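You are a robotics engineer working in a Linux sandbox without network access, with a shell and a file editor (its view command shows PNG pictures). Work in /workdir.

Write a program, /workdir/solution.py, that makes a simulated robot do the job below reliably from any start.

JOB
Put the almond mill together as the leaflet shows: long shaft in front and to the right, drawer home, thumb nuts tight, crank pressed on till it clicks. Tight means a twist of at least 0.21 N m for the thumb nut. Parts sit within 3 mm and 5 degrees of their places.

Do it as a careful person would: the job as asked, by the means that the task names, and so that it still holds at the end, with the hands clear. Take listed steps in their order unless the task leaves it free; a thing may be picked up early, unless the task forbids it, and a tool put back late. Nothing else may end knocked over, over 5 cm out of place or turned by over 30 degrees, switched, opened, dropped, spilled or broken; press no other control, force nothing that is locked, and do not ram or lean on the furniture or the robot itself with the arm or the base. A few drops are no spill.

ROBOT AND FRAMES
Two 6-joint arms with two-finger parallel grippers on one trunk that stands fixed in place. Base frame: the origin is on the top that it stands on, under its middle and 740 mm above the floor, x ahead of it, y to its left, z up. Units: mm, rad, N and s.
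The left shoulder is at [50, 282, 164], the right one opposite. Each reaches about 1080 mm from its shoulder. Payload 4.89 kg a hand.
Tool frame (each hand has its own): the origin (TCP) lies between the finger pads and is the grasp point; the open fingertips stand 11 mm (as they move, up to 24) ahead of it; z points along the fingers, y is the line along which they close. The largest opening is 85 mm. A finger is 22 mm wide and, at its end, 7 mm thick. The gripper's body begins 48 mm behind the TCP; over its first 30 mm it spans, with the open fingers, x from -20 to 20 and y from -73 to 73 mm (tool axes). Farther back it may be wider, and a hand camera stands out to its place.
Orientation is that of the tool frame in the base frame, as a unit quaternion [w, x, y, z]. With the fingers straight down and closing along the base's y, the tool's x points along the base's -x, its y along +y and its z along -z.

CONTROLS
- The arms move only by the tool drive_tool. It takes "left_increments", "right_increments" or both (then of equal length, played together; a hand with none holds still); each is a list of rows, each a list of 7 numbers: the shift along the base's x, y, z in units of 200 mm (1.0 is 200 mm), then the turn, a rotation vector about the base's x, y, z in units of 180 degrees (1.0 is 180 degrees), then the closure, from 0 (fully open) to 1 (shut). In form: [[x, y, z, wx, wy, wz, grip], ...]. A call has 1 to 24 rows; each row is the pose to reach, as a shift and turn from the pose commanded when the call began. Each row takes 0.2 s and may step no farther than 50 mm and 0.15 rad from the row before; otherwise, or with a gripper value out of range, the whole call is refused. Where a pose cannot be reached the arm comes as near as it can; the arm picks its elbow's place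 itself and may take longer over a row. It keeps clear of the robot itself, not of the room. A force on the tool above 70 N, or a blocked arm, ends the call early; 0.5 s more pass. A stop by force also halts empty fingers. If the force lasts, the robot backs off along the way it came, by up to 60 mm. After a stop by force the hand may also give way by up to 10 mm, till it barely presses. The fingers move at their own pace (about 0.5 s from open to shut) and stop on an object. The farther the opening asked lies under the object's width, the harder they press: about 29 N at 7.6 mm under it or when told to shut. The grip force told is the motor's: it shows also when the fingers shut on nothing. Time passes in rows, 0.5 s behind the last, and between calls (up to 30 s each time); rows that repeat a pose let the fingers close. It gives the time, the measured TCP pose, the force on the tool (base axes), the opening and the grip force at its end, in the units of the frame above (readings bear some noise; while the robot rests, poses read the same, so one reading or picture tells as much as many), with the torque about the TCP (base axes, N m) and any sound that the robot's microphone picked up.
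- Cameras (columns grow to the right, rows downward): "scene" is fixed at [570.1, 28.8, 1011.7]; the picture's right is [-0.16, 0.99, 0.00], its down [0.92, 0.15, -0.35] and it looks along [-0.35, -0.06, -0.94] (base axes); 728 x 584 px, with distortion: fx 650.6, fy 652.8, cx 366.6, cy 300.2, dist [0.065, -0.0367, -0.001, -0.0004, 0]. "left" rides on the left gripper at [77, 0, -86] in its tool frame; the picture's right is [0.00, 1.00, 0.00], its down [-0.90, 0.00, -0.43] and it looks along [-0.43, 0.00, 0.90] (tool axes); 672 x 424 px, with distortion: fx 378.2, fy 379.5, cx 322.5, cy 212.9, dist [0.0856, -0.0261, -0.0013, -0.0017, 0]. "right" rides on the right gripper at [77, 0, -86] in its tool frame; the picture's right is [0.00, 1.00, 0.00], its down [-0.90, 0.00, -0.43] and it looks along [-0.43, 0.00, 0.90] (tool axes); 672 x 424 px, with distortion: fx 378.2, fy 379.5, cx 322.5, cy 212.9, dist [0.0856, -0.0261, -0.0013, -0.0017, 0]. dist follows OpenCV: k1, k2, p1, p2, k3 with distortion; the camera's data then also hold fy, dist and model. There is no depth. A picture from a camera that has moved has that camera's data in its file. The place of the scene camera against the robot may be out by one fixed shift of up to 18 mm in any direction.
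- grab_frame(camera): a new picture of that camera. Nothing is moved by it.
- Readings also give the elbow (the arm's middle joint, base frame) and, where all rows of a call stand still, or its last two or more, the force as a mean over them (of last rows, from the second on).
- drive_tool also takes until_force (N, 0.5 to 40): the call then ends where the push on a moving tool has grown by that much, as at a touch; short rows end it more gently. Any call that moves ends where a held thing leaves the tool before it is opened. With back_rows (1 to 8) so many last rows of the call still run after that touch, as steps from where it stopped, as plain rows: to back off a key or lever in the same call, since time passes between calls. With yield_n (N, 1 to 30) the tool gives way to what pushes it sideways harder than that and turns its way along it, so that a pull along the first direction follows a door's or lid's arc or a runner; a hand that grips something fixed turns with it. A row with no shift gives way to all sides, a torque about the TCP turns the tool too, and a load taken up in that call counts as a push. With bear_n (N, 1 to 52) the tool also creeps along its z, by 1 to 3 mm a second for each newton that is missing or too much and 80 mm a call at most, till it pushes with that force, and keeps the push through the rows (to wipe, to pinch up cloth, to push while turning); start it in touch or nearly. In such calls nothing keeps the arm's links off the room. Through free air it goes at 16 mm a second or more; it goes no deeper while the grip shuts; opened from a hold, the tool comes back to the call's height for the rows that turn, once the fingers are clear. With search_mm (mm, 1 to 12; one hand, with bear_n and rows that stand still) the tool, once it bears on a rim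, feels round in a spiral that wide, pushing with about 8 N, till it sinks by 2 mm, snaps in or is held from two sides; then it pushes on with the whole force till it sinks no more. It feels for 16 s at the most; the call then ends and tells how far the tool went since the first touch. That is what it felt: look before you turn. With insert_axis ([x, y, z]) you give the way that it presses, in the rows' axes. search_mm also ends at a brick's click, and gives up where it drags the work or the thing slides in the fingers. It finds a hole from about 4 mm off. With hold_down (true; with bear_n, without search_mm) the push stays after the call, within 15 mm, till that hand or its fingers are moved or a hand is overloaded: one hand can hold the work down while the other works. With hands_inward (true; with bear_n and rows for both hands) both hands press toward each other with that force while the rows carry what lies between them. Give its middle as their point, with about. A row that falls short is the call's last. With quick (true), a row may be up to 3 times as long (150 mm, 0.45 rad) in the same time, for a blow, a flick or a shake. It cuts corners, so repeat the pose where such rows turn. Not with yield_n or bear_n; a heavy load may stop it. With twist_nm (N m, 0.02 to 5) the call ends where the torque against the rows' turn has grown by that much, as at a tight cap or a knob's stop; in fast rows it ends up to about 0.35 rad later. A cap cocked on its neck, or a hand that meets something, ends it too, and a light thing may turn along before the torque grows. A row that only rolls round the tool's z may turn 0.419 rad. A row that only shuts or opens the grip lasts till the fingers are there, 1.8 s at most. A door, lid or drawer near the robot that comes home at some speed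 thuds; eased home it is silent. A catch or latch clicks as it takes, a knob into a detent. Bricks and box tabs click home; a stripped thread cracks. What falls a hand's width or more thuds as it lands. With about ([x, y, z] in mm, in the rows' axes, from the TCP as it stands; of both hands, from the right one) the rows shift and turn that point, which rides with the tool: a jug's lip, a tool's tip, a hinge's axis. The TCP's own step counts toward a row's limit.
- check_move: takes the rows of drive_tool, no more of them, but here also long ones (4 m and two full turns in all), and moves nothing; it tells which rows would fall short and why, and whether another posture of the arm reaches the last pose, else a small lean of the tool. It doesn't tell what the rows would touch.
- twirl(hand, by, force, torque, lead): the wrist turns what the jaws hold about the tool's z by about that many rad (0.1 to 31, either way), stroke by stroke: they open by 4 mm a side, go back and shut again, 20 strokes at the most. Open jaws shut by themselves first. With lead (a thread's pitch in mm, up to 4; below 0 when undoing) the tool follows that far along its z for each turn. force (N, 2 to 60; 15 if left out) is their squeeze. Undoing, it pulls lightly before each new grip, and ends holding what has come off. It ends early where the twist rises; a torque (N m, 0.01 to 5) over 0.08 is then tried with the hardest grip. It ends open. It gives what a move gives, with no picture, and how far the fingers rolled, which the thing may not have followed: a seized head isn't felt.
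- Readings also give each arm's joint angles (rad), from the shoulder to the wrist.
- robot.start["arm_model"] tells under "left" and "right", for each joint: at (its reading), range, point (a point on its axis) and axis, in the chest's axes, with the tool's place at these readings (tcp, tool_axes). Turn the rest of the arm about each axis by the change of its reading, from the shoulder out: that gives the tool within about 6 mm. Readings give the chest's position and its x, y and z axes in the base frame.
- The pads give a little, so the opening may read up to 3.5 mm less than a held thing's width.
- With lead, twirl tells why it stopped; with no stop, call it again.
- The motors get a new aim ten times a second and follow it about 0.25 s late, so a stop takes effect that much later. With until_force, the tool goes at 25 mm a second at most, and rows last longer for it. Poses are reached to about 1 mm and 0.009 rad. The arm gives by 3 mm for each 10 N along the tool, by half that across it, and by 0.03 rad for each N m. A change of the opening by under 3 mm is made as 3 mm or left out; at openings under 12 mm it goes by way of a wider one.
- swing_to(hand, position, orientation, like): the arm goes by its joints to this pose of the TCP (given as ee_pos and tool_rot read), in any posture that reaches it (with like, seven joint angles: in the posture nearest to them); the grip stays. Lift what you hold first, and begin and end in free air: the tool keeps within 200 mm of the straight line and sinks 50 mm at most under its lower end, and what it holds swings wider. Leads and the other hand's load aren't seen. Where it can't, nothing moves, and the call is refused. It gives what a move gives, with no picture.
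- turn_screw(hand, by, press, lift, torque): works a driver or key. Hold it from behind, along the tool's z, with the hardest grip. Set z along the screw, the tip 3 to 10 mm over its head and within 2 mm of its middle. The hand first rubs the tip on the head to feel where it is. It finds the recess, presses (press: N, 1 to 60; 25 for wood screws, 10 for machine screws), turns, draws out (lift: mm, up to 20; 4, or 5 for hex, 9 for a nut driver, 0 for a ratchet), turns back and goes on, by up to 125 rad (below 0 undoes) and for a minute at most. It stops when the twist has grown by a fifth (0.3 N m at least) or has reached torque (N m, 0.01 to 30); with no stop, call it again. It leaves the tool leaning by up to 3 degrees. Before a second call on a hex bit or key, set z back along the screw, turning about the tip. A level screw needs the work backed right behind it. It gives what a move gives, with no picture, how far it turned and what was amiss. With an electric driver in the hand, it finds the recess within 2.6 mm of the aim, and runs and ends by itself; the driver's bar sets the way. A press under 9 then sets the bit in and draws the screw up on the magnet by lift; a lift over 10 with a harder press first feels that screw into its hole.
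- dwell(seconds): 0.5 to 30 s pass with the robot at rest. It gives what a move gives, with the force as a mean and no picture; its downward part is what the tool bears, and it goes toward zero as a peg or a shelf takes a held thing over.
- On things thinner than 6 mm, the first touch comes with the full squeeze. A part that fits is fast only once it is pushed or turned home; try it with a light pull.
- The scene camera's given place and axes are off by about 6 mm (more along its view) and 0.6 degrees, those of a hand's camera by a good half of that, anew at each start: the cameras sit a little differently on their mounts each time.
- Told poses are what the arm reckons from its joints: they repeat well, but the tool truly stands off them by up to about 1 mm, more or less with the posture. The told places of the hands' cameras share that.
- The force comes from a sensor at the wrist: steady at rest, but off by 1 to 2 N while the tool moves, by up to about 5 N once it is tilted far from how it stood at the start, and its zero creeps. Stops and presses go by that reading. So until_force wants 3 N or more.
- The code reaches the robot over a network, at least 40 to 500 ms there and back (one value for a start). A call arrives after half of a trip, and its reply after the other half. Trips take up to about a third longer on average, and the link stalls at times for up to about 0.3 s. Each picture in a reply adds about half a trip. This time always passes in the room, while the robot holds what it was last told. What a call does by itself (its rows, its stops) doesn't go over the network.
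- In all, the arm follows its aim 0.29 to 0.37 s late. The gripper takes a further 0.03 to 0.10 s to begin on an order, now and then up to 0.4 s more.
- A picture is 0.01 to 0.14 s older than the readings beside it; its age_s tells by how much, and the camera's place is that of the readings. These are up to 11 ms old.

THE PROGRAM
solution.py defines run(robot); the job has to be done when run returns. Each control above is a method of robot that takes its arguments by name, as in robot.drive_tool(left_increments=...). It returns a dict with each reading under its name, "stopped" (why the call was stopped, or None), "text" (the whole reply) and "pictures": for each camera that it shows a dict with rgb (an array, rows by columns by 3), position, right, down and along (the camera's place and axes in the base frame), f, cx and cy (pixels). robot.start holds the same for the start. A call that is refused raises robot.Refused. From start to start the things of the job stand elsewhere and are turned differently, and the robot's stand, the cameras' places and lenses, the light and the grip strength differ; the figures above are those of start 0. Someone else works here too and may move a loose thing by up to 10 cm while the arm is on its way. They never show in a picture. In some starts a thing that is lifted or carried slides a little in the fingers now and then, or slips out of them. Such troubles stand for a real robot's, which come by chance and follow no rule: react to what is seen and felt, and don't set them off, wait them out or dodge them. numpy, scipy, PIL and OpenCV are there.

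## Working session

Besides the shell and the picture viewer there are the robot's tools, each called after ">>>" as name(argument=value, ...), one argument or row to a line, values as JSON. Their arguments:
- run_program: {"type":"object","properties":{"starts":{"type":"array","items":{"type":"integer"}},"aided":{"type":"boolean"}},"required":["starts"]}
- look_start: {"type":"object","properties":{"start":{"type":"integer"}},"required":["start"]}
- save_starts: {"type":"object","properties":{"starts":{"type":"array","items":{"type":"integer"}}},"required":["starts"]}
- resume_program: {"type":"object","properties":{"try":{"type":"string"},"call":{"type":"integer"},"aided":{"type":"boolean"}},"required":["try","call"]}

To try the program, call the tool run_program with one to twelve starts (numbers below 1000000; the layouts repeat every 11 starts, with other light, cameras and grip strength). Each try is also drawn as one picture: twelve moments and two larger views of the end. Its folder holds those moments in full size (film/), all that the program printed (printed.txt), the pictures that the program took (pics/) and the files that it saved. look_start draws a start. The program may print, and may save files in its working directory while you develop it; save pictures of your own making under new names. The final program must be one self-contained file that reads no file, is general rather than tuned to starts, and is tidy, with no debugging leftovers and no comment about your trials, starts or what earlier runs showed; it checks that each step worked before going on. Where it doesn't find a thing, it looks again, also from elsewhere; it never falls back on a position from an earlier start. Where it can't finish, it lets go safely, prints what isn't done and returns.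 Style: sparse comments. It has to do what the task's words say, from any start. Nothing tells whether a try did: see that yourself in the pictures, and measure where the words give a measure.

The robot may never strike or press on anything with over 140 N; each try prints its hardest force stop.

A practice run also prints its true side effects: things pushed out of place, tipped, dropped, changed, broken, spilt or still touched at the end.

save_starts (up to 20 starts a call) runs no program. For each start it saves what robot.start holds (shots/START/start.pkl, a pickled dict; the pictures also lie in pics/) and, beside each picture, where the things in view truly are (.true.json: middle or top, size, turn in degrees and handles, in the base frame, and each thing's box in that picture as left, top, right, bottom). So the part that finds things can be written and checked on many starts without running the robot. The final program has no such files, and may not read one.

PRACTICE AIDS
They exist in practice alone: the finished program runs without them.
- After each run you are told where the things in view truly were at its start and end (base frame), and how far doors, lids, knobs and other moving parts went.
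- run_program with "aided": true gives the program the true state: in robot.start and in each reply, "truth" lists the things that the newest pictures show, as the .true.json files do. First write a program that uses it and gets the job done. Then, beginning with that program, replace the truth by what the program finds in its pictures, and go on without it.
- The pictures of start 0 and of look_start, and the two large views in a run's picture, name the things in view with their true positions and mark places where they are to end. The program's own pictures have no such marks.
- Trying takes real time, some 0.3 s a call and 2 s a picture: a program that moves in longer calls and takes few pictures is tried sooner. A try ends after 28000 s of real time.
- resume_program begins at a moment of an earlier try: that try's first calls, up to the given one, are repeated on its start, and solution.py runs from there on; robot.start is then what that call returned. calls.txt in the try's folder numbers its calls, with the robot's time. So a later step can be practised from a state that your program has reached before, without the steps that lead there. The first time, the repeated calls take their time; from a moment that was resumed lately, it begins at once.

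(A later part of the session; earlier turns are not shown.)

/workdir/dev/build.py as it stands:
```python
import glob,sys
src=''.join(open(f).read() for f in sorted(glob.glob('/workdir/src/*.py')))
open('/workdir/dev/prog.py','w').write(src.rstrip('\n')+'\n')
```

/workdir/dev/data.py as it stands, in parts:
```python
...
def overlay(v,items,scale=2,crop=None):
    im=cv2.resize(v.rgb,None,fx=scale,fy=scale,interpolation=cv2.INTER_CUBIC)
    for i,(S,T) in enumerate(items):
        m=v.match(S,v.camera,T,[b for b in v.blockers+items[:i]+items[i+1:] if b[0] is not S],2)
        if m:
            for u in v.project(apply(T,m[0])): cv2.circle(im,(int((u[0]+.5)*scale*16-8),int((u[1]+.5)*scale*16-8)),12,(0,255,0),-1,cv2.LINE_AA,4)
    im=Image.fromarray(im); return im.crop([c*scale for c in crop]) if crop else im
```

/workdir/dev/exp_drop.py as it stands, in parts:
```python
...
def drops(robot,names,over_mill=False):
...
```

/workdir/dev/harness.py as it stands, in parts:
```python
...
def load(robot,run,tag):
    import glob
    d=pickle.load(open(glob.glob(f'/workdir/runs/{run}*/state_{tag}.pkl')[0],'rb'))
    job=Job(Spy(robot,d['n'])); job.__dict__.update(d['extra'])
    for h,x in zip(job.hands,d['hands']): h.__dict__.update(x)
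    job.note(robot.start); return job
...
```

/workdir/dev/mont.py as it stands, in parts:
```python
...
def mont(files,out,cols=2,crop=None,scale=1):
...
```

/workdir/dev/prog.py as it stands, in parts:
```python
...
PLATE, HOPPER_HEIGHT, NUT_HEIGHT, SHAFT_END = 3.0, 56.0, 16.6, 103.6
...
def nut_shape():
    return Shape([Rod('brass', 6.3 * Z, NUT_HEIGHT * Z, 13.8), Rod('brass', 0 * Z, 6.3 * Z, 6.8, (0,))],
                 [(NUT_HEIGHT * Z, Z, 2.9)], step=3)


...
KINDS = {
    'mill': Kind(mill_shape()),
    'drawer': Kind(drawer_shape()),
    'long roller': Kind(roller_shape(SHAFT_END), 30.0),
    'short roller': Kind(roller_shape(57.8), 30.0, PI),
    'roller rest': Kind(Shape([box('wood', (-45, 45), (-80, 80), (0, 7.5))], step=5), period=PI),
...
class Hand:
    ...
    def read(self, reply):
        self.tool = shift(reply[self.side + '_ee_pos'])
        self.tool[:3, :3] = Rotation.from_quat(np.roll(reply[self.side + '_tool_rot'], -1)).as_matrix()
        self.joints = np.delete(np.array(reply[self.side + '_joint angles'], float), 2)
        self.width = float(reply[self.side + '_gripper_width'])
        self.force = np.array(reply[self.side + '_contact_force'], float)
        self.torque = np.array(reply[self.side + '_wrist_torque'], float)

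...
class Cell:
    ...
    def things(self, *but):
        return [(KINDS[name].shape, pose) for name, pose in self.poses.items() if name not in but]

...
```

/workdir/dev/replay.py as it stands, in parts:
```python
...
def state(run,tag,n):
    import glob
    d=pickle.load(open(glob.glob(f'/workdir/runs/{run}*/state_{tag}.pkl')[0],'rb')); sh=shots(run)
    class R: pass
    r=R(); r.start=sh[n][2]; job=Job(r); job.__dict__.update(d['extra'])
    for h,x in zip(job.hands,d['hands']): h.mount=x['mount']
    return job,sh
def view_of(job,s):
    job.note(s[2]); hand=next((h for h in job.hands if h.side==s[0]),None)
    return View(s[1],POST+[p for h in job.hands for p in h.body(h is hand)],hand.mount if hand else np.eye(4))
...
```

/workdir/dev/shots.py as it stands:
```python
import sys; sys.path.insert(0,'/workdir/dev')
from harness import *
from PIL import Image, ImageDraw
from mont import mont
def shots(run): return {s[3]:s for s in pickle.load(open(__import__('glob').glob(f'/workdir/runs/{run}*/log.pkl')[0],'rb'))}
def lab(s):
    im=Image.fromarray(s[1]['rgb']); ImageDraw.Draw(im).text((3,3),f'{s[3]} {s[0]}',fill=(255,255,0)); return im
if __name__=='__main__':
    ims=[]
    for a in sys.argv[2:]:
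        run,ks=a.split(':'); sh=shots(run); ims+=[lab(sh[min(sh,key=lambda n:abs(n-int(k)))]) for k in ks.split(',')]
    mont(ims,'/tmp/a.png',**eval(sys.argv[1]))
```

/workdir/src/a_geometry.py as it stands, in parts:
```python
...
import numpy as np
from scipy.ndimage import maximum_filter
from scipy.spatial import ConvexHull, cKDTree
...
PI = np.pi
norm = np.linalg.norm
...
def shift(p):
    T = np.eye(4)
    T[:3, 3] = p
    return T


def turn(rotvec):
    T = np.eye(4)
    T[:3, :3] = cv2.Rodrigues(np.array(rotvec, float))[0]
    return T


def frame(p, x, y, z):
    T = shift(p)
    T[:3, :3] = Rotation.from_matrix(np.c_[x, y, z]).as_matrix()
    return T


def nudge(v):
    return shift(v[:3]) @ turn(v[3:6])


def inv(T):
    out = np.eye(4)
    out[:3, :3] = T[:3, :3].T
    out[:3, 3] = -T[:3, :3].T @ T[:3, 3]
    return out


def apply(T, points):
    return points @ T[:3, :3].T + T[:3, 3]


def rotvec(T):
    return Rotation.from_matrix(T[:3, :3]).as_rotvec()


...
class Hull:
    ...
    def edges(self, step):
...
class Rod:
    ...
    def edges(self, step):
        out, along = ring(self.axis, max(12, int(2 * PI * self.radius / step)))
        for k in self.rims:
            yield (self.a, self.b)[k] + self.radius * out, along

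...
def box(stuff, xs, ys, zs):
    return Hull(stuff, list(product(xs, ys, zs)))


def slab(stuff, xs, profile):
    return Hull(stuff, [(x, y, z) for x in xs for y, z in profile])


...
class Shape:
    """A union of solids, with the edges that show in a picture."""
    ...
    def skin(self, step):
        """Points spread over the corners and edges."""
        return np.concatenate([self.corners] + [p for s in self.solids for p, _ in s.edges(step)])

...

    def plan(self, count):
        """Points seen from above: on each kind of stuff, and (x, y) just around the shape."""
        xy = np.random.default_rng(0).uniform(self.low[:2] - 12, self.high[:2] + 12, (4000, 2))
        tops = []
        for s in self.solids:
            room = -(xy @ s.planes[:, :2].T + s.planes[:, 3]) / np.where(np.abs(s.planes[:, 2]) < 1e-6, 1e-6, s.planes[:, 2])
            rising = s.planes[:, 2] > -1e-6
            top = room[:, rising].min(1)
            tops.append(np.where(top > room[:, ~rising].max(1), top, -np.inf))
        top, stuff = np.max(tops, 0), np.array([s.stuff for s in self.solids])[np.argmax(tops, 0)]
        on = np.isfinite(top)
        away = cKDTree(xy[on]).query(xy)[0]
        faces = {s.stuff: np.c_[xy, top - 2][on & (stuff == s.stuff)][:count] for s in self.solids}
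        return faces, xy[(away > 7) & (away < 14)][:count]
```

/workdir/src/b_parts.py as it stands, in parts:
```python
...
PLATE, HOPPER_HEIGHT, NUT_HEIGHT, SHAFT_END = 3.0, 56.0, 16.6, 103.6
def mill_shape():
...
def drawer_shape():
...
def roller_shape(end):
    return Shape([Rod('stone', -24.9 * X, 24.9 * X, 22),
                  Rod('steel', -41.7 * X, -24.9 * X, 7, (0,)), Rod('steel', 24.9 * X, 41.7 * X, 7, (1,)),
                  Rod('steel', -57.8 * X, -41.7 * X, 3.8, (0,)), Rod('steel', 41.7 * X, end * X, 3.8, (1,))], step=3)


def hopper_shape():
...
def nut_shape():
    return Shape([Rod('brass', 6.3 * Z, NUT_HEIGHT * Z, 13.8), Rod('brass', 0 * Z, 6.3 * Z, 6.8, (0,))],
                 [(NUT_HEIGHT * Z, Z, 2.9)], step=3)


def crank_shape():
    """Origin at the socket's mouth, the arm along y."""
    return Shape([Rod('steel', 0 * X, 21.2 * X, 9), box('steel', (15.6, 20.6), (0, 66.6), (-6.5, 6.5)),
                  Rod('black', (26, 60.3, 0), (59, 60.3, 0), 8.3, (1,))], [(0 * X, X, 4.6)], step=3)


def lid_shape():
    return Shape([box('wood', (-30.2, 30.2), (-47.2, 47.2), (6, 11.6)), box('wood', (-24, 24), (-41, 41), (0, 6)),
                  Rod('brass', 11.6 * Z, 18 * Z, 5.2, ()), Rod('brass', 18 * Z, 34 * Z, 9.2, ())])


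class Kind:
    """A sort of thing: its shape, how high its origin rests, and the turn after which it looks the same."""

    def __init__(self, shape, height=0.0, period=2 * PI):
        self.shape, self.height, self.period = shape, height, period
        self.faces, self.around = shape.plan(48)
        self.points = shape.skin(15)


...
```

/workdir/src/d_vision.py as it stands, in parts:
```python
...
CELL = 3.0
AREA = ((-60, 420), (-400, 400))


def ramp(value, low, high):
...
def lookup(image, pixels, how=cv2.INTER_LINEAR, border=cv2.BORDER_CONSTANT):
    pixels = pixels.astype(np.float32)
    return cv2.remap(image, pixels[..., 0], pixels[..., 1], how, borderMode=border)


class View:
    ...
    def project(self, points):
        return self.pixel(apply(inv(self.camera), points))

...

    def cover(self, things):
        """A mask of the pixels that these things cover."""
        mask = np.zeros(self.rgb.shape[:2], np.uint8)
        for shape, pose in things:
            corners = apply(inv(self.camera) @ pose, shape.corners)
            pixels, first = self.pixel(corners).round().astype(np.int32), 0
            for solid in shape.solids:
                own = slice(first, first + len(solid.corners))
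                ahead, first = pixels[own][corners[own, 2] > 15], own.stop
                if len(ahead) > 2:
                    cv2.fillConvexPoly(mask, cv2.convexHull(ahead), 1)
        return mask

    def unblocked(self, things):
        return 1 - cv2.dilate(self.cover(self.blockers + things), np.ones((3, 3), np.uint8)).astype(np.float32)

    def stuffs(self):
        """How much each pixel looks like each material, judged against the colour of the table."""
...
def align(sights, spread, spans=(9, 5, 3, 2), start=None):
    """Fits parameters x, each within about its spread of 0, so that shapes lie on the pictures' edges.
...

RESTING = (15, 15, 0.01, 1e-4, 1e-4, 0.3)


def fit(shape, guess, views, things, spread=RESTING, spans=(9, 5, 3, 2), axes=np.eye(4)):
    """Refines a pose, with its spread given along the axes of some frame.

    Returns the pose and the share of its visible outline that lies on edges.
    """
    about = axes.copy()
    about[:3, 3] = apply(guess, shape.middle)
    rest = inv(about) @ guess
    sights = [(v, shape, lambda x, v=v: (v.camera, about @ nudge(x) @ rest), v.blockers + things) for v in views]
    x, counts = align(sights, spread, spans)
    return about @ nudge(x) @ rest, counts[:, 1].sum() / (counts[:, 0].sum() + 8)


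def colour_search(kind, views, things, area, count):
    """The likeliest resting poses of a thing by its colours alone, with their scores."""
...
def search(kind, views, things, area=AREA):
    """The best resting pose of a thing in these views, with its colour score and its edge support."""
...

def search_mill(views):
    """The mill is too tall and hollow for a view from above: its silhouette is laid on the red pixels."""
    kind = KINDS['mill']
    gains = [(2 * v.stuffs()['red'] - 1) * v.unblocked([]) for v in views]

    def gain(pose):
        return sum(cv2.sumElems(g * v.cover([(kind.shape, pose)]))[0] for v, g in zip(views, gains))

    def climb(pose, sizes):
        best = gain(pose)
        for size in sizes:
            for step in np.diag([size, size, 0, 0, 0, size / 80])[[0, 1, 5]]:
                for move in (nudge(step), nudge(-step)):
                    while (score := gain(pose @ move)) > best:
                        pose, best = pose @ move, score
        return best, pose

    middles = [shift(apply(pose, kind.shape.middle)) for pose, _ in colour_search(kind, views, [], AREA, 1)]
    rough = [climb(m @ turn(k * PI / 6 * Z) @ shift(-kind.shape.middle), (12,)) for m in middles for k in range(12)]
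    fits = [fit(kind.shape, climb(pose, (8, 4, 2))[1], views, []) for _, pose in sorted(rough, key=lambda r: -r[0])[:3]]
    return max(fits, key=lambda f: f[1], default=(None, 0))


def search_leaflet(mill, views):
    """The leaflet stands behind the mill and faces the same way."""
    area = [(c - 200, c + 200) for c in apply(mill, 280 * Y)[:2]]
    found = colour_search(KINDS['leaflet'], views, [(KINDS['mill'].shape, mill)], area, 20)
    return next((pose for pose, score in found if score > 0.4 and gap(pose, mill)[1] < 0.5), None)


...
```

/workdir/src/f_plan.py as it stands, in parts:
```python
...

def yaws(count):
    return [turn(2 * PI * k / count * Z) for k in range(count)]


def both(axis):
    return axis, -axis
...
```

View /tmp/a.png

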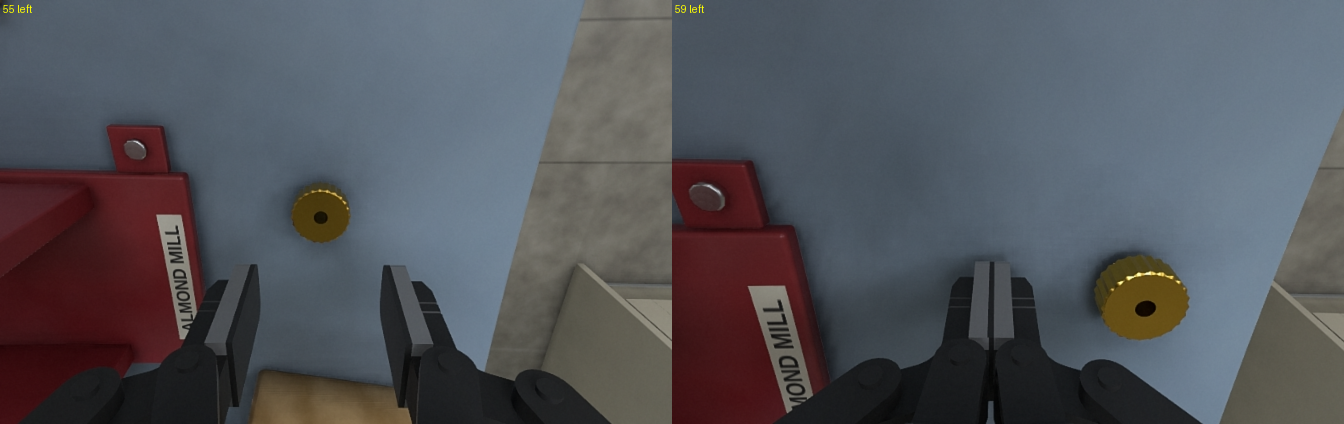

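```bash
cd /workdir; python3 - <<'EOF'
import re
p='src/d_vision.py'; s=open(p).read()
old=s[s.index("def search_mill(views):"):s.index("def search_leaflet(")]
new='''class Silhouettes:
    """Lays a thing's silhouette on the pixels that have its colours and belong to no known thing."""

    def __init__(self, kind, views, things):
        self.shape, self.views, self.gains = kind.shape, views, []
        for view in views:
            like = [view.stuffs()[stuff] * (1 - view.cover(things, ALIKE[stuff])) for stuff in kind.faces]
            gain = 2 * np.max(like, axis=0) - 1
            self.gains.append(view.unblocked([]) * np.where(gain < 0, 0.3 + 0.7 * view.unblocked(things), 1) * gain)

    def gain(self, pose):
        return sum(gain[view.cover([(self.shape, pose)]) > 0].sum() for view, gain in zip(self.views, self.gains))

    def centred(self, middle, rotation):
        return shift(middle) @ rotation @ shift(-self.shape.middle)

    def climb(self, pose, sizes, freedoms=range(6)):
        best = self.gain(pose)
        for size, k, sign in product(sizes, freedoms, (1, -1)):
            step = sign * size * np.eye(6)[k] * np.repeat((self.shape.radius / 2, 1), 3)
            while True:
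                trial = self.centred(apply(pose, self.shape.middle) + step[:3], turn(step[3:]) @ turn(rotvec(pose)))
                if (score := self.gain(trial)) <= best:
                    break
                pose, best = trial, score
        return pose

    def best(self, poses, count):
        return sorted(poses, key=lambda pose: -self.gain(pose))[:count]

    def middles(self, area, count):
        """The places, at any height, on which the most of the colours fall."""
        cell = self.shape.radius / 6
        grid = np.stack(np.meshgrid(*(np.arange(low, high, cell) for low, high in (*area, (cell, 230))), indexing='ij'), -1)
        total = sum(lookup(gain, view.project(grid.reshape(len(grid), -1, 3))) for view, gain in zip(self.views, self.gains))
        total = gaussian_filter(np.maximum(total.reshape(grid.shape[:3]), 0) ** 2, 1.5)
        peaks = (total == maximum_filter(total, 7)) & (total > 0.25 * total.max())
        return grid[peaks][np.argsort(-total[peaks])[:count]]


def search_mill(views):
    """The mill is too tall and hollow for a view from above, so it is found by its silhouette."""
    kind, level = KINDS['mill'], (0, 1, 5)
    shades = Silhouettes(kind, views, [])
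    rough = [shades.climb(shades.centred(apply(pose, kind.shape.middle), yaw), (0.17,), level)
             for pose, _ in colour_search(kind, views, [], AREA, 1) for yaw in yaws(12)]
    fits = [fit(kind.shape, shades.climb(pose, (0.1, 0.05, 0.025), level), views, []) for pose in shades.best(rough, 3)]
    return max(fits, key=lambda f: f[1], default=(None, 0))


def search_fallen(kind, views, things, area):
    """The best pose of a thing that may lie any way up and on other things, and its edge support."""
    shades = Silhouettes(kind, views, things)
    ways = [yaw @ turn(tilt * axis) for yaw in yaws(12) for axis in (X, Y) for tilt in np.arange(-3, 5) * PI / 4]
    poses = [shades.centred(middle, way) for middle in shades.middles(area, 3) for way in ways]
    for count, sizes in ((30, (0.3,)), (12, (0.2, 0.1))):
        poses = [shades.climb(pose, sizes) for pose in shades.best(poses, count)]
    fits = [fit(kind.shape, pose, views, things, TUMBLED, (9, 5, 4, 3, 2, 2)) for pose in poses]
    most = max((shades.gain(pose) for pose, _ in fits), default=0)
    return max((f for f in fits if shades.gain(f[0]) > 0.7 * most > 0), key=lambda f: f[1], default=(None, 0))


'''
s=s.replace(old,new)
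s=s.replace("RESTING = (15, 15, 0.01, 1e-4, 1e-4, 0.3)\n","RESTING, TUMBLED = (15, 15, 0.01, 1e-4, 1e-4, 0.3), (6, 6, 6, 0.3, 0.3, 0.3)\n")
s=s.replace("AREA = ((-60, 420), (-400, 400))\n","""AREA = ((-60, 420), (-400, 400))
ALIKE = {stuff: group for group in (('red',), ('wood', 'brass'), ('steel', 'stone', 'black', 'paper')) for stuff in group}
""")
s=s.replace('''    def cover(self, things):
        """A mask of the pixels that these things cover."""''','''    def cover(self, things, stuffs=None):
        """A mask of the pixels that these things cover, or their solids of some stuffs."""''')
s=s.replace("                if len(ahead) > 2:\n","                if len(ahead) > 2 and (stuffs is None or solid.stuff in stuffs):\n")
open(p,'w').write(s)
p='src/a_geometry.py'; s=open(p).read()
s=s.replace("from scipy.ndimage import maximum_filter","from scipy.ndimage import gaussian_filter, maximum_filter")
s=s.replace('''def frame(p, x, y, z):''','''def yaws(count):
    return [turn(2 * PI * k / count * Z) for k in range(count)]


def frame(p, x, y, z):''')
open(p,'w').write(s)
p='src/f_plan.py'; s=open(p).read()
s=s.replace('''def yaws(count):
    return [turn(2 * PI * k / count * Z) for k in range(count)]


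''','')
open(p,'w').write(s)
EOF
python3 dev/build.py
cat > dev/t_fallen.py <<'EOF'
from replay import *
from data import overlay
import time
ims=[]
for s in eval(sys.argv[1]):
    run=f'027_start{s}'; rec=pickle.load(open(f'/workdir/runs/{run}/drops.pkl','rb'))
    job,sh=state(run,'survey',rec[0]['calls'][0])
    for r in rec:
        name=r['name']; views=[view_of(job,sh[n]) for n in r['calls'][:int(sys.argv[2])]]; t=time.time()
        area=[(c-160,c+160) for c in r['last'][:2,3]]; kind=KINDS[name]
        up,col,sup=search(kind,views,job.things(name),area); t1=time.time()
        pose,support=search_fallen(kind,views,job.things(name),area)
        print(s,name,'upright',None if up is None else up[:3,3].round(),round(col,2),round(sup,2),'| any',None if pose is None else (apply(pose,kind.shape.middle).round(),'tilt',round(np.degrees(np.arccos(pose[2,2]))),'low',round(apply(pose,kind.shape.corners)[:,2].min(),1)),round(support,2),'%.1f %.1fs'%(t1-t,time.time()-t1),flush=True)
        if pose is None or support<.35: job.poses.pop(name); continue
        job.poses[name]=pose
EOF
cd dev; (OMP_NUM_THREADS=1 python3 t_fallen.py "[2,3]" 3 > /tmp/o1.txt 2>&1 &  OMP_NUM_THREADS=1 python3 t_fallen.py "[4,5]" 3 > /tmp/o2.txt 2>&1; wait); cat /tmp/o1.txt /tmp/o2.txt
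```

```text
2 first nut upright [  40. -157.   -0.] 0.67 0.48 | any (array([  37., -158.,    9.]), 'tilt', 98, 'low', -5.9) 0.57 0.7 3.9s
2 second nut upright [ 127. -127.   -0.] 0.73 0.46 | any (array([ 129., -128.,   11.]), 'tilt', 40, 'low', 0.0) 0.74 0.3 3.2s
2 crank upright [  88. -210.    9.] 0.59 0.72 | any (array([ -61., -278.,  104.]), 'tilt', 74, 'low', 78.6) 0.17 0.4 5.0s
2 lid upright [137. 263.  -0.] 0.71 0.47 | any (array([138., 263.,   2.]), 'tilt', 177, 'low', -15.3) 0.35 0.3 3.2s
2 hopper upright [286. 225.  -0.] 0.74 0.55 | any (array([287., 227.,  27.]), 'tilt', 1, 'low', -2.0) 0.6 0.3 4.2s
2 drawer upright [ 63. 194.  -0.] 0.54 0.55 | any (array([ 54., 199.,  20.]), 'tilt', 179, 'low', -1.4) 0.55 0.4 3.8s
2 long roller upright [ 234. -332.   30.] 0.66 0.41 | any (array([ 222., -315.,   14.]), 'tilt', 32, 'low', -7.5) 0.48 0.4 3.4s
2 short roller upright [ 416. -179.   30.] 0.46 0.23 | any (array([ 423., -173.,   23.]), 'tilt', 35, 'low', 0.7) 0.7 0.3 3.3s
3 first nut upright [ 231. -103.   -0.] 0.52 0.82 | any (array([ 226., -104.,    7.]), 'tilt', 62, 'low', -5.4) 0.52 0.2 3.9s
3 second nut upright [366.  78.   0.] 0.7 0.35 | any (array([364.,  78.,  15.]), 'tilt', 41, 'low', 3.9) 0.6 0.2 3.2s
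3 crank upright [323. 180.   9.] 0.59 0.36 | any (array([442., 259., 224.]), 'tilt', 42, 'low', 192.1) 0.08 0.4 3.8s
3 lid upright [ 257. -222.    0.] 0.69 0.75 | any (array([ 257., -222.,   18.]), 'tilt', 1, 'low', 0.1) 0.76 0.5 3.2s
3 hopper upright [  86. -169.    0.] 0.69 0.84 | any (array([  85., -169.,   28.]), 'tilt', 0, 'low', 0.1) 0.86 0.4 4.3s
3 drawer upright [ 317. -100.   -0.] 0.44 0.75 | any (array([310., -93.,  21.]), 'tilt', 179, 'low', -0.5) 0.74 0.8 3.9s
3 long roller upright [ -3. 186.  30.] 0.1 0.11 | any (array([-27., 206., 114.]), 'tilt', 101, 'low', 34.2) 0.2 0.8 2.5s
3 short roller upright [ 30. 114.  30.] 0.65 0.39 | any (array([ 28., 113.,  22.]), 'tilt', 167, 'low', 0.0) 0.62 0.3 3.4s
4 first nut upright None 0 0 | any None 0 0.4 3.6s
4 second nut upright [  75. -224.   -0.] 0.79 0.42 | any (array([  76., -225.,    3.]), 'tilt', 12, 'low', -6.7) 0.61 0.2 3.2s
4 crank upright [ 159. -300.    9.] 0.41 0.25 | any (array([-113., -143.,   53.]), 'tilt', 91, 'low', 8.3) 0.12 0.5 3.4s
4 lid upright [ 21. 292.   0.] 0.71 0.45 | any (array([ 22., 292.,  19.]), 'tilt', 4, 'low', 0.0) 0.61 0.3 3.5s
4 hopper upright [281. 286.  -0.] 0.69 0.5 | any (array([279., 286.,  29.]), 'tilt', 0, 'low', 1.2) 0.57 0.4 3.8s
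4 drawer upright [ 90. 167.   0.] 0.4 0.57 | any (array([ 98., 175.,  22.]), 'tilt', 0, 'low', 1.4) 0.52 0.5 3.8s
4 long roller upright [ 116. -295.   30.] 0.14 0.16 | any (array([  -9., -170.,  104.]), 'tilt', 113, 'low', 69.3) 0.19 0.9 3.2s
4 short roller upright [300. -78.  30.] 0.52 0.35 | any (array([298., -73.,  22.]), 'tilt', 163, 'low', -0.1) 0.77 0.4 3.6s
5 first nut upright None 0 0 | any None 0 0.1 2.2s
5 second nut upright [54. -7.  0.] 0.21 0.36 | any (array([ 50., -15.,  29.]), 'tilt', 124, 'low', 13.3) 0.49 0.1 2.5s
5 crank upright [ -75. -279.    9.] 0.27 0.17 | any (array([  -5., -221.,  205.]), 'tilt', 69, 'low', 183.5) 0.21 0.7 3.6s
5 lid upright [-10. 251.  -0.] 0.78 0.5 | any (array([-11., 251.,  16.]), 'tilt', 3, 'low', -3.8) 0.52 0.3 3.4s
5 hopper upright [199. 353.   0.] 0.67 0.48 | any (array([220., 475., 112.]), 'tilt', 128, 'low', 56.9) 0.22 0.5 4.0s
5 drawer upright [256. 241.  -0.] 0.53 0.54 | any (array([254., 254.,  18.]), 'tilt', 178, 'low', -5.2) 0.67 0.6 3.5s
5 long roller upright [ 267. -237.   30.] 0.24 0.49 | any (array([ 267., -260.,   30.]), 'tilt', 118, 'low', 8.0) 0.76 1.0 4.1s
5 short roller upright [365. -67.  30.] 0.22 0.21 | any (array([382., -63.,  23.]), 'tilt', 90, 'low', -18.1) 0.59 0.7 3.2s
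```

```bash
cd /workdir; cp -r src /tmp/src_c4; python3 - <<'EOF'
def sub(p,pairs):
    s=open(p).read()
    for a,b in pairs:
        if isinstance(a,tuple):
            i=s.index(a[0]); j=s.index(a[1],i) if a[1] else len(s); s=s[:i]+b+s[j:]
        else:
            assert s.count(a)==1,(p,a,s.count(a)); s=s.replace(a,b)
    open(p,'w').write(s)
open('/workdir/dev/ed.py','w').write('''def sub(p,pairs):
    p='/workdir/src/'+p; s=open(p).read()
    for a,b in pairs:
        if isinstance(a,tuple):
            i=s.index(a[0]); j=s.index(a[1],i) if a[1] else len(s); s=s[:i]+b+s[j:]
        else:
            assert s.count(a)==1,(p,a,s.count(a)); s=s.replace(a,b)
    open(p,'w').write(s)
''')
sub('src/a_geometry.py',[(("    def plan(self, count):",None),'''    def lowest(self, pose):
        return apply(pose, self.corners)[:, 2].min()

    def plan(self, pose, count):
        """Points seen from above: on each kind of stuff, and on the table just around the shape."""
        corners = apply(pose, self.corners)[:, :2]
        xy = np.random.default_rng(0).uniform(corners.min(0) - 12, corners.max(0) + 12, (4000, 2))
        tops = []
        for s in self.solids:
            planes = s.planes @ inv(pose)
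            room = -(xy @ planes[:, :2].T + planes[:, 3]) / np.where(np.abs(planes[:, 2]) < 1e-6, 1e-6, planes[:, 2])
            rising = planes[:, 2] > -1e-6
            top = room[:, rising].min(1)
            tops.append(np.where(top > room[:, ~rising].max(1), top, -np.inf))
        top, stuff = np.max(tops, 0), np.array([s.stuff for s in self.solids])[np.argmax(tops, 0)]
        on = np.isfinite(top)
        away = cKDTree(xy[on]).query(xy)[0]
        faces = {s.stuff: np.c_[xy, top - 2][on & (stuff == s.stuff)][:count] for s in self.solids}
        return faces, np.c_[xy, 0 * away][(away > 7) & (away < 14)][:count]


''')])
sub('src/b_parts.py',[(("class Kind:","POST = "),'''class Rest:
    """A way in which a shape lies on the table, tipped about its x; it looks the same after a turn by period."""

    def __init__(self, shape, period=2 * PI, tip=0.0, clear=0.0):
        self.pose, self.period = shift((clear - shape.lowest(turn(tip * X))) * Z) @ turn(tip * X), period
        self.faces, self.around = shape.plan(self.pose, 48)


class Kind:
    """A sort of thing: its shape, and its rests with the usual one first."""

    def __init__(self, shape, *rests):
        self.shape, self.points = shape, shape.skin(15)
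        self.rests = [Rest(shape, *rest) for rest in rests or [()]]


def leaflet_kind():
    """Only its foot stands out: higher up the wall behind has the same colour."""
    kind = Kind(Shape([slab('paper', (-210, 210), ((-96, 0), (96, 0), (52, 265)))], step=12))
    row = np.linspace(-198, 198, 17)
    inside = [(x, -88) for x in row] + list(product((-198, 198), range(-88, -50, 8)))
    outside = [(x, -108) for x in row] + list(product((-226, 226), range(-96, -58, 8)))
    kind.rests[0].faces = {'paper': np.array([(x, y, 1.8 * (y + 96)) for x, y in inside])}
    kind.rests[0].around = np.array([(x, y, 0.0) for x, y in outside])
    return kind


NUT = Kind(nut_shape(), (0,), (0, PI), (2 * PI, 0.73), (2 * PI, PI / 2))
KINDS = {
    'mill': Kind(mill_shape()),
    'drawer': Kind(drawer_shape()),
    'long roller': Kind(roller_shape(SHAFT_END), (2 * PI, 0, 8), ()),
    'short roller': Kind(roller_shape(57.8), (PI, 0, 8), (PI,)),
    'roller rest': Kind(Shape([box('wood', (-45, 45), (-80, 80), (0, 7.5))], step=5), (PI,)),
    'hopper': Kind(hopper_shape(), (PI,)),
    'lid': Kind(lid_shape(), (PI,)),
    'crank': Kind(crank_shape(), (), (2 * PI, PI)),
    'first nut': NUT,
    'second nut': NUT,
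    'leaflet': leaflet_kind(),
}
''')])
sub('src/d_vision.py',[(("def fit(shape","class Silhouettes"),'''def fit(shape, guess, views, things, spread=RESTING, spans=(9, 5, 3, 2), axes=np.eye(4), slack=0.0):
    """Refines a pose, with its spread given along the axes of some frame; each camera may be off by some slack.

    Returns the pose and the share of its visible outline that lies on edges.
    """
    about = axes.copy()
    about[:3, 3] = apply(guess, shape.middle)
    rest = inv(about) @ guess

    def poses(k):
        return lambda x: (views[k].camera @ shift((*x[6 + 2 * k:8 + 2 * k], 0) if slack else 0), about @ nudge(x) @ rest)

    sights = [(view, shape, poses(k), view.blockers + things) for k, view in enumerate(views)]
    x, counts = align(sights, np.r_[spread, [slack] * (2 * len(views) if slack else 0)], spans)
    return about @ nudge(x) @ rest, counts[:, 1].sum() / (counts[:, 0].sum() + 8)


def colour_search(rest, views, things, area, count):
    """The likeliest poses of a thing in one of its rests by its colours alone, with their scores."""
    extent = norm(rest.around, axis=1).max()
    cell = CELL * (3 if extent > 200 else 1)
    pad = int(extent / cell) + 3
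    xs, ys = (np.arange(low - pad * cell, high + pad * cell, cell) for low, high in area)
    grid = np.stack(np.meshgrid(xs, ys, [0], indexing='ij'), -1)[:, :, 0]
    masks = [v.unblocked(things) for v in views]
    stacks = [np.dstack([m * v.stuffs()[s] for s in rest.faces] + [m]) for v, m in zip(views, masks)]
    planes = {}

    def plane(height):
        level = round(height / (2 * cell))
        if level not in planes:
            total = sum(lookup(s, v.project(grid + level * 2 * cell * Z)) for v, s in zip(views, stacks))
            planes[level] = np.moveaxis(total[..., :-1] / (total[..., -1:] + 0.3), -1, 0).copy()
        return planes[level]

    def mean(points, channel, yaw):
        total = 0
        for x, y, z in apply(turn(yaw * Z), points):
            i, j = pad + round(x / cell), pad + round(y / cell)
            total = total + plane(z)[channel, i:i + len(xs) - 2 * pad, j:j + len(ys) - 2 * pad]
        return total / len(points)

    def rate(yaw):
        main, *others = (mean(points, channel, yaw) for channel, points in enumerate(rest.faces.values()))
        return (main - 0.6 * mean(rest.around, 0, yaw)) * (0.4 + 0.6 * others[0] if others else 1)

    angles = np.arange(0, max(rest.period - 0.01, 0.01), PI / 24)
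    score = np.array([rate(yaw) for yaw in angles])
    peaks = np.argwhere((score == maximum_filter(score, 5, mode=('wrap', 'nearest', 'nearest'))) & (score > 0.1))
    peaks = sorted(map(tuple, peaks), key=lambda p: -score[p])[:count]
    return [(shift((xs[pad + i], ys[pad + j], 0)) @ turn(angles[k] * Z) @ rest.pose, score[k, i, j]) for k, i, j in peaks]


def search(shape, rest, views, things, area):
    """The best pose of a thing in one of its rests, and its edge support."""
    best, support, score = None, 0, 0
    for guess, colour in colour_search(rest, views, things, area, 5):
        if colour > max(0.7 * score, 0.2):
            pose, share = fit(shape, guess, views, things, slack=SLACK)
            if colour * share > score * support:
                best, support, score = pose, share, colour
    return best, support


'''),
("RESTING, TUMBLED =","SLACK = 1.5\nRESTING, TUMBLED ="),
("for stuff in kind.faces]","for stuff in kind.rests[0].faces]"),
("colour_search(kind, views, [], AREA, 1)","colour_search(kind.rests[0], views, [], AREA, 1)"),
("colour_search(KINDS['leaflet'],","colour_search(KINDS['leaflet'].rests[0],"),
("TUMBLED, (9, 5, 4, 3, 2, 2))","TUMBLED, (9, 5, 4, 3, 2, 2), slack=SLACK)"),
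])
EOF
python3 dev/build.py
cat > dev/t_rests.py <<'EOF'
from replay import *
import time
TR={2:{'first nut':(41,-158,9),'second nut':(127,-128,11),'crank':(58,-243,9),'lid':(140,268,17),'hopper':(284,226,28),'drawer':(52,197,21),'long roller':(233,-357,22),'short roller':(421,-173,22)},
3:{'first nut':(230,-103,9),'second nut':(364,78,11),'crank':(284,199,9),'lid':(257,-223,17),'hopper':(85,-169,28),'drawer':(324,-108,21),'short roller':(27,115,22)},
4:{'second nut':(76,-225,9),'crank':(120,-312,9),'lid':(23,293,17),'hopper':(281,286,28),'drawer':(84,161,21),'short roller':(298,-74,22)},
5:{'first nut':(58,-4,11),'lid':(-11,251,17),'hopper':(199,355,28),'drawer':(254,231,21),'long roller':(279,-261,30),'short roller':(381,-59,22)}}
for s in eval(sys.argv[1]):
    run=f'027_start{s}'; rec=pickle.load(open(f'/workdir/runs/{run}/drops.pkl','rb'))
    job,sh=state(run,'survey',rec[0]['calls'][0])
    for r in rec:
        name=r['name']; views=[view_of(job,sh[n]) for n in r['calls'][:int(sys.argv[2])]]; t=time.time()
        area=[(c-160,c+160) for c in r['last'][:2,3]]; kind=KINDS[name]
        f=[search(kind.shape,rest,views,job.things(name),area) for rest in kind.rests]; t1=time.time()
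        pose,support=max(f,key=lambda x:x[1])
        print(s,name,TR[s].get(name),None if pose is None else apply(pose,kind.shape.middle).round(),np.round([x[1] for x in f],2),'%.1fs'%(t1-t),flush=True)
        if pose is None or support<.35: job.poses.pop(name); continue
        job.poses[name]=pose
EOF
cd dev; (OMP_NUM_THREADS=1 python3 t_rests.py "[2,3]" 3 > /tmp/o1.txt 2>&1 &  OMP_NUM_THREADS=1 python3 t_rests.py "[4,5]" 3 > /tmp/o2.txt 2>&1; wait); cat /tmp/o1.txt /tmp/o2.txt
```

```text
2 first nut (41, -158, 9) [  40. -157.    8.] [0.65 0.63 0.61 0.52] 2.6s
2 second nut (127, -128, 11) [ 129. -128.   11.] [0.51 0.57 0.83 0.54] 1.8s
2 crank (58, -243, 9) [  60. -241.    9.] [0.81 0.26] 1.2s
2 lid (140, 268, 17) [136. 265.  17.] [0.8] 0.5s
2 hopper (284, 226, 28) [285. 226.  28.] [0.87] 0.4s
2 drawer (52, 197, 21) [ 53. 198.  21.] [0.77] 0.6s
2 long roller (233, -357, 22) [ 235. -357.   22.] [0.55 0.78] 1.3s
2 short roller (421, -173, 22) [ 423. -173.   22.] [0.23 0.82] 1.1s
3 first nut (230, -103, 9) [ 231. -103.    8.] [0.89 0.66 0.55 0.53] 2.3s
3 second nut (364, 78, 11) [365.  77.  11.] [0.53 0.49 0.86 0.55] 2.2s
3 crank (284, 199, 9) [285. 198.   9.] [0.82 0.27] 1.8s
3 lid (257, -223, 17) [ 258. -223.   17.] [0.74] 0.6s
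3 hopper (85, -169, 28) [  86. -170.   28.] [0.85] 0.5s
3 drawer (324, -108, 21) [ 324. -108.   21.] [0.82] 1.4s
3 long roller None None [0 0] 0.8s
3 short roller (27, 115, 22) [ 28. 114.  22.] [0.52 0.84] 1.0s
4 first nut None None [0 0 0 0] 0.7s
4 second nut (76, -225, 9) [  76. -222.    8.] [0.65 0.6  0.57 0.46] 1.7s
4 crank (120, -312, 9) [ 123. -296.    9.] [0.25 0.86] 0.9s
4 lid (23, 293, 17) [ 22. 292.  17.] [0.72] 0.3s
4 hopper (281, 286, 28) [280. 286.  28.] [0.89] 0.6s
4 drawer (84, 161, 21) [ 83. 161.  21.] [0.75] 0.6s
4 long roller None None [0 0] 0.6s
4 short roller (298, -74, 22) [299. -73.  22.] [0.34 0.79] 1.1s
5 first nut (58, -4, 11) [65. -9. 14.] [0.   0.   0.   0.45] 0.8s
5 second nut None None [0 0 0 0] 0.6s
5 crank None [ -44. -144.    9.] [0.23 0.25] 2.1s
5 lid (-11, 251, 17) [-10. 251.  17.] [0.82] 0.4s
5 hopper (199, 355, 28) [199. 353.  28.] [0.8] 0.8s
5 drawer (254, 231, 21) [254. 231.  21.] [0.75] 0.6s
5 long roller (279, -261, 30) [ 269. -260.   30.] [0.55 0.51] 1.7s
5 short roller (381, -59, 22) [369. -63.  22.] [0.22 0.25] 1.1s
```

```bash
cd /workdir/dev; cat > /tmp/t2.py <<'EOF'
import sys; sys.path.insert(0,'/workdir/dev')
from replay import *
from data import overlay
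ims=[]
for s,i,ri in ((2,0,1),(4,1,1),(5,0,2)):
    run=f'027_start{s}'; rec=pickle.load(open(f'/workdir/runs/{run}/drops.pkl','rb')); r=rec[i]
    job,sh=state(run,'survey',rec[0]['calls'][0]); name=r['name']; kind=KINDS[name]
    views=[view_of(job,sh[n]) for n in r['calls'][:4]]; area=[(c-160,c+160) for c in r['last'][:2,3]]
    pose,sup=search(kind.shape,kind.rests[ri],views,job.things(name),area)
    if pose is None: pose=shift((58,-4,3))
    print(sup)
    for v in views:
        p=fit(kind.shape,pose,[v],[],(2,2,.01,1e-4,1e-4,1e-4))[0]
        u=v.project(apply(p,kind.shape.middle)).astype(int)
        ims.append(overlay(v,[(kind.shape,p)],5,(u[0]-35,u[1]-35,u[0]+35,u[1]+35)))
mont(ims,'/tmp/a.png',cols=4)
EOF
OMP_NUM_THREADS=1 python3 /tmp/t2.py
```

```text
0.671106623502966
0.5919847787680538
0.287761521644585
```

View /tmp/a.png

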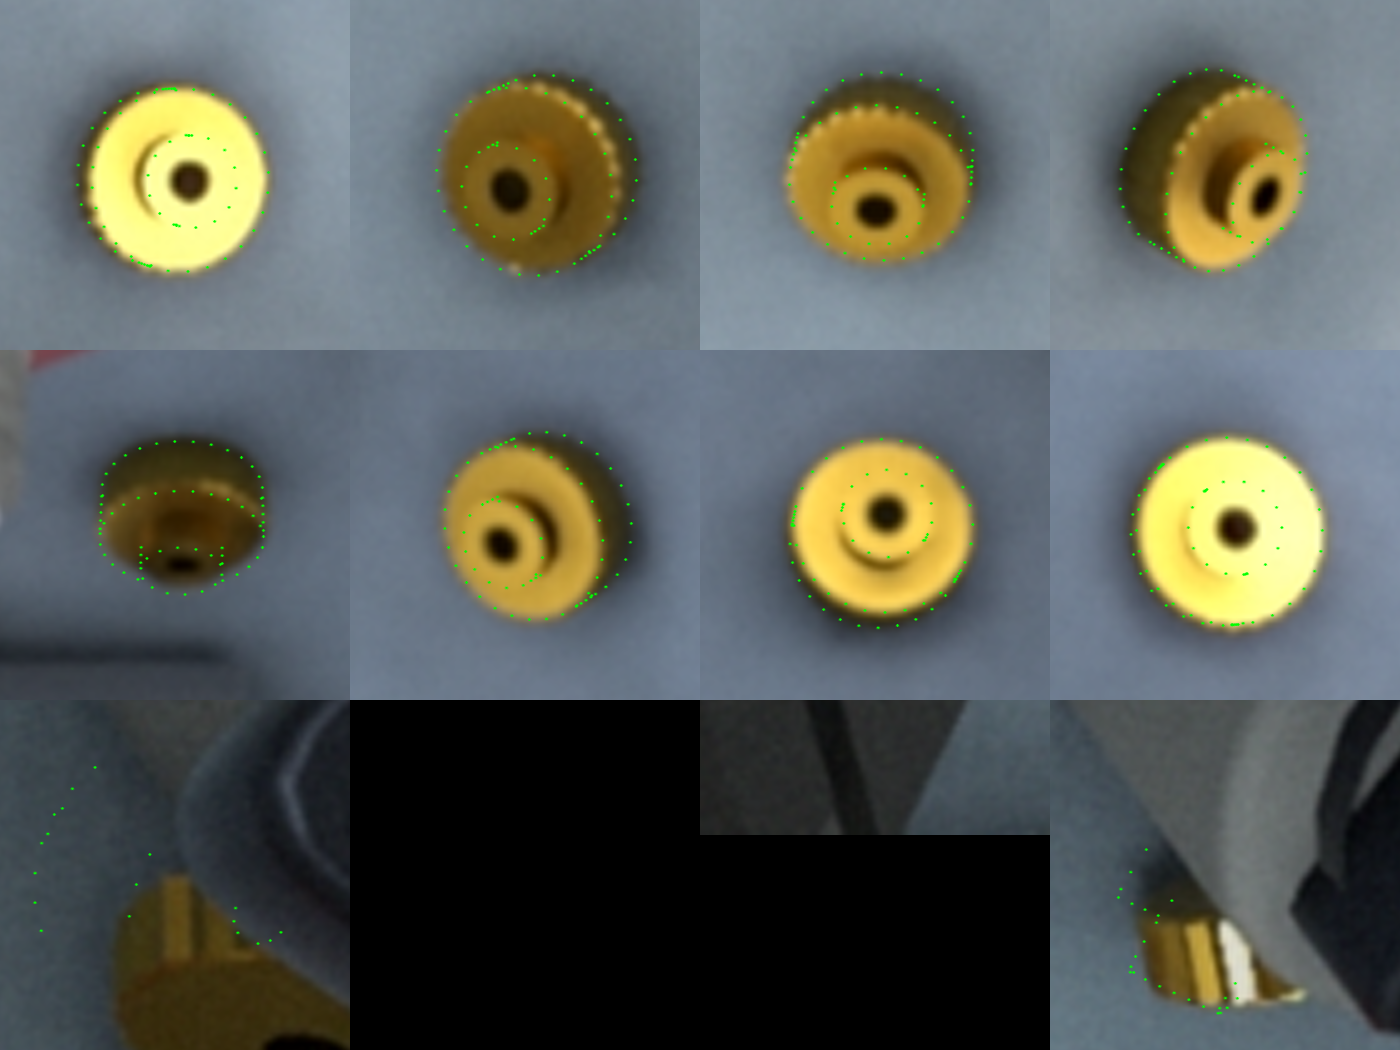

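```bash
cd /workdir/dev; python3 - <<'EOF'
from ed import sub
sub('b_parts.py',[("[(NUT_HEIGHT * Z, Z, 2.9)], step=3)","[(height * Z, Z, 2.9) for height in (0, NUT_HEIGHT)], step=3)")])
EOF
python3 build.py
cat > /tmp/t3.py <<'EOF'
import sys; sys.path.insert(0,'/workdir/dev')
from replay import *
import prog
cases=[]
for s,i,lab_ in ((2,0,'down'),(4,1,'down'),(2,1,'tilt'),(3,1,'tilt'),(3,0,'up')):
    run=f'027_start{s}'; rec=pickle.load(open(f'/workdir/runs/{run}/drops.pkl','rb')); r=rec[i]
    cases.append((run,'survey',r['calls'][:4],r['last'][:2,3],r['name'],lab_))
cases+=[('026_start25','hopper',[139,142],np.array([163,-52]),'first nut','rim'),('026_start25','hopper',[126,128],np.array([189,-75]),'first nut','up'),('026_start27','first_nut',[244,246],np.array([127,-162]),'second nut','up'),('026_start28','first_nut',[265,267],np.array([108,-115]),'second nut','up')]
for run,tag,calls,c,name,lab_ in cases:
    sh=shots(run); calls=[min(sh,key=lambda n:abs(n-k)) for k in calls]
    job,sh=state(run,tag,calls[0]); kind=KINDS[name]
    if run=='027_start2' and name=='second nut': job.poses.pop('first nut')
    views=[view_of(job,sh[n]) for n in calls]; area=[(x-100,x+100) for x in c]
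    out=[]
    for sl in (1.5,0.5,0.25):
        prog.SLACK=sl
        out.append(np.round([search(kind.shape,rest,views[:3],job.things(name),area)[1] for rest in kind.rests],2))
    print(run,lab_,*out,flush=True)
EOF
OMP_NUM_THREADS=1 python3 /tmp/t3.py
```

```text
027_start2 down [0.65 0.65 0.61 0.51] [0.61 0.66 0.57 0.49] [0.5  0.62 0.54 0.47]
027_start4 down [0.65 0.62 0.57 0.49] [0.53 0.62 0.45 0.41] [0.38 0.62 0.44 0.37]
027_start2 tilt [0.6  0.67 0.83 0.54] [0.54 0.61 0.81 0.55] [0.5  0.56 0.78 0.54]
027_start3 tilt [0.53 0.49 0.86 0.59] [0.49 0.46 0.87 0.55] [0.41 0.41 0.58 0.5 ]
027_start3 up [0.89 0.59 0.56 0.56] [0.91 0.45 0.54 0.54] [0.87 0.43 0.53 0.49]
026_start25 rim [0.47 0.51 0.52 0.71] [0.39 0.36 0.53 0.72] [0.38 0.39 0.46 0.71]
026_start25 up [0.72 0.64 0.56 0.51] [0.74 0.61 0.56 0.5 ] [0.72 0.49 0.58 0.48]
026_start27 up [0.69 0.35 0.61 0.53] [0.67 0.51 0.59 0.53] [0.7  0.45 0.6  0.51]
026_start28 up [0.67 0.52 0.57 0.57] [0.68 0.37 0.57 0.49] [0.6  0.38 0.58 0.42]
```

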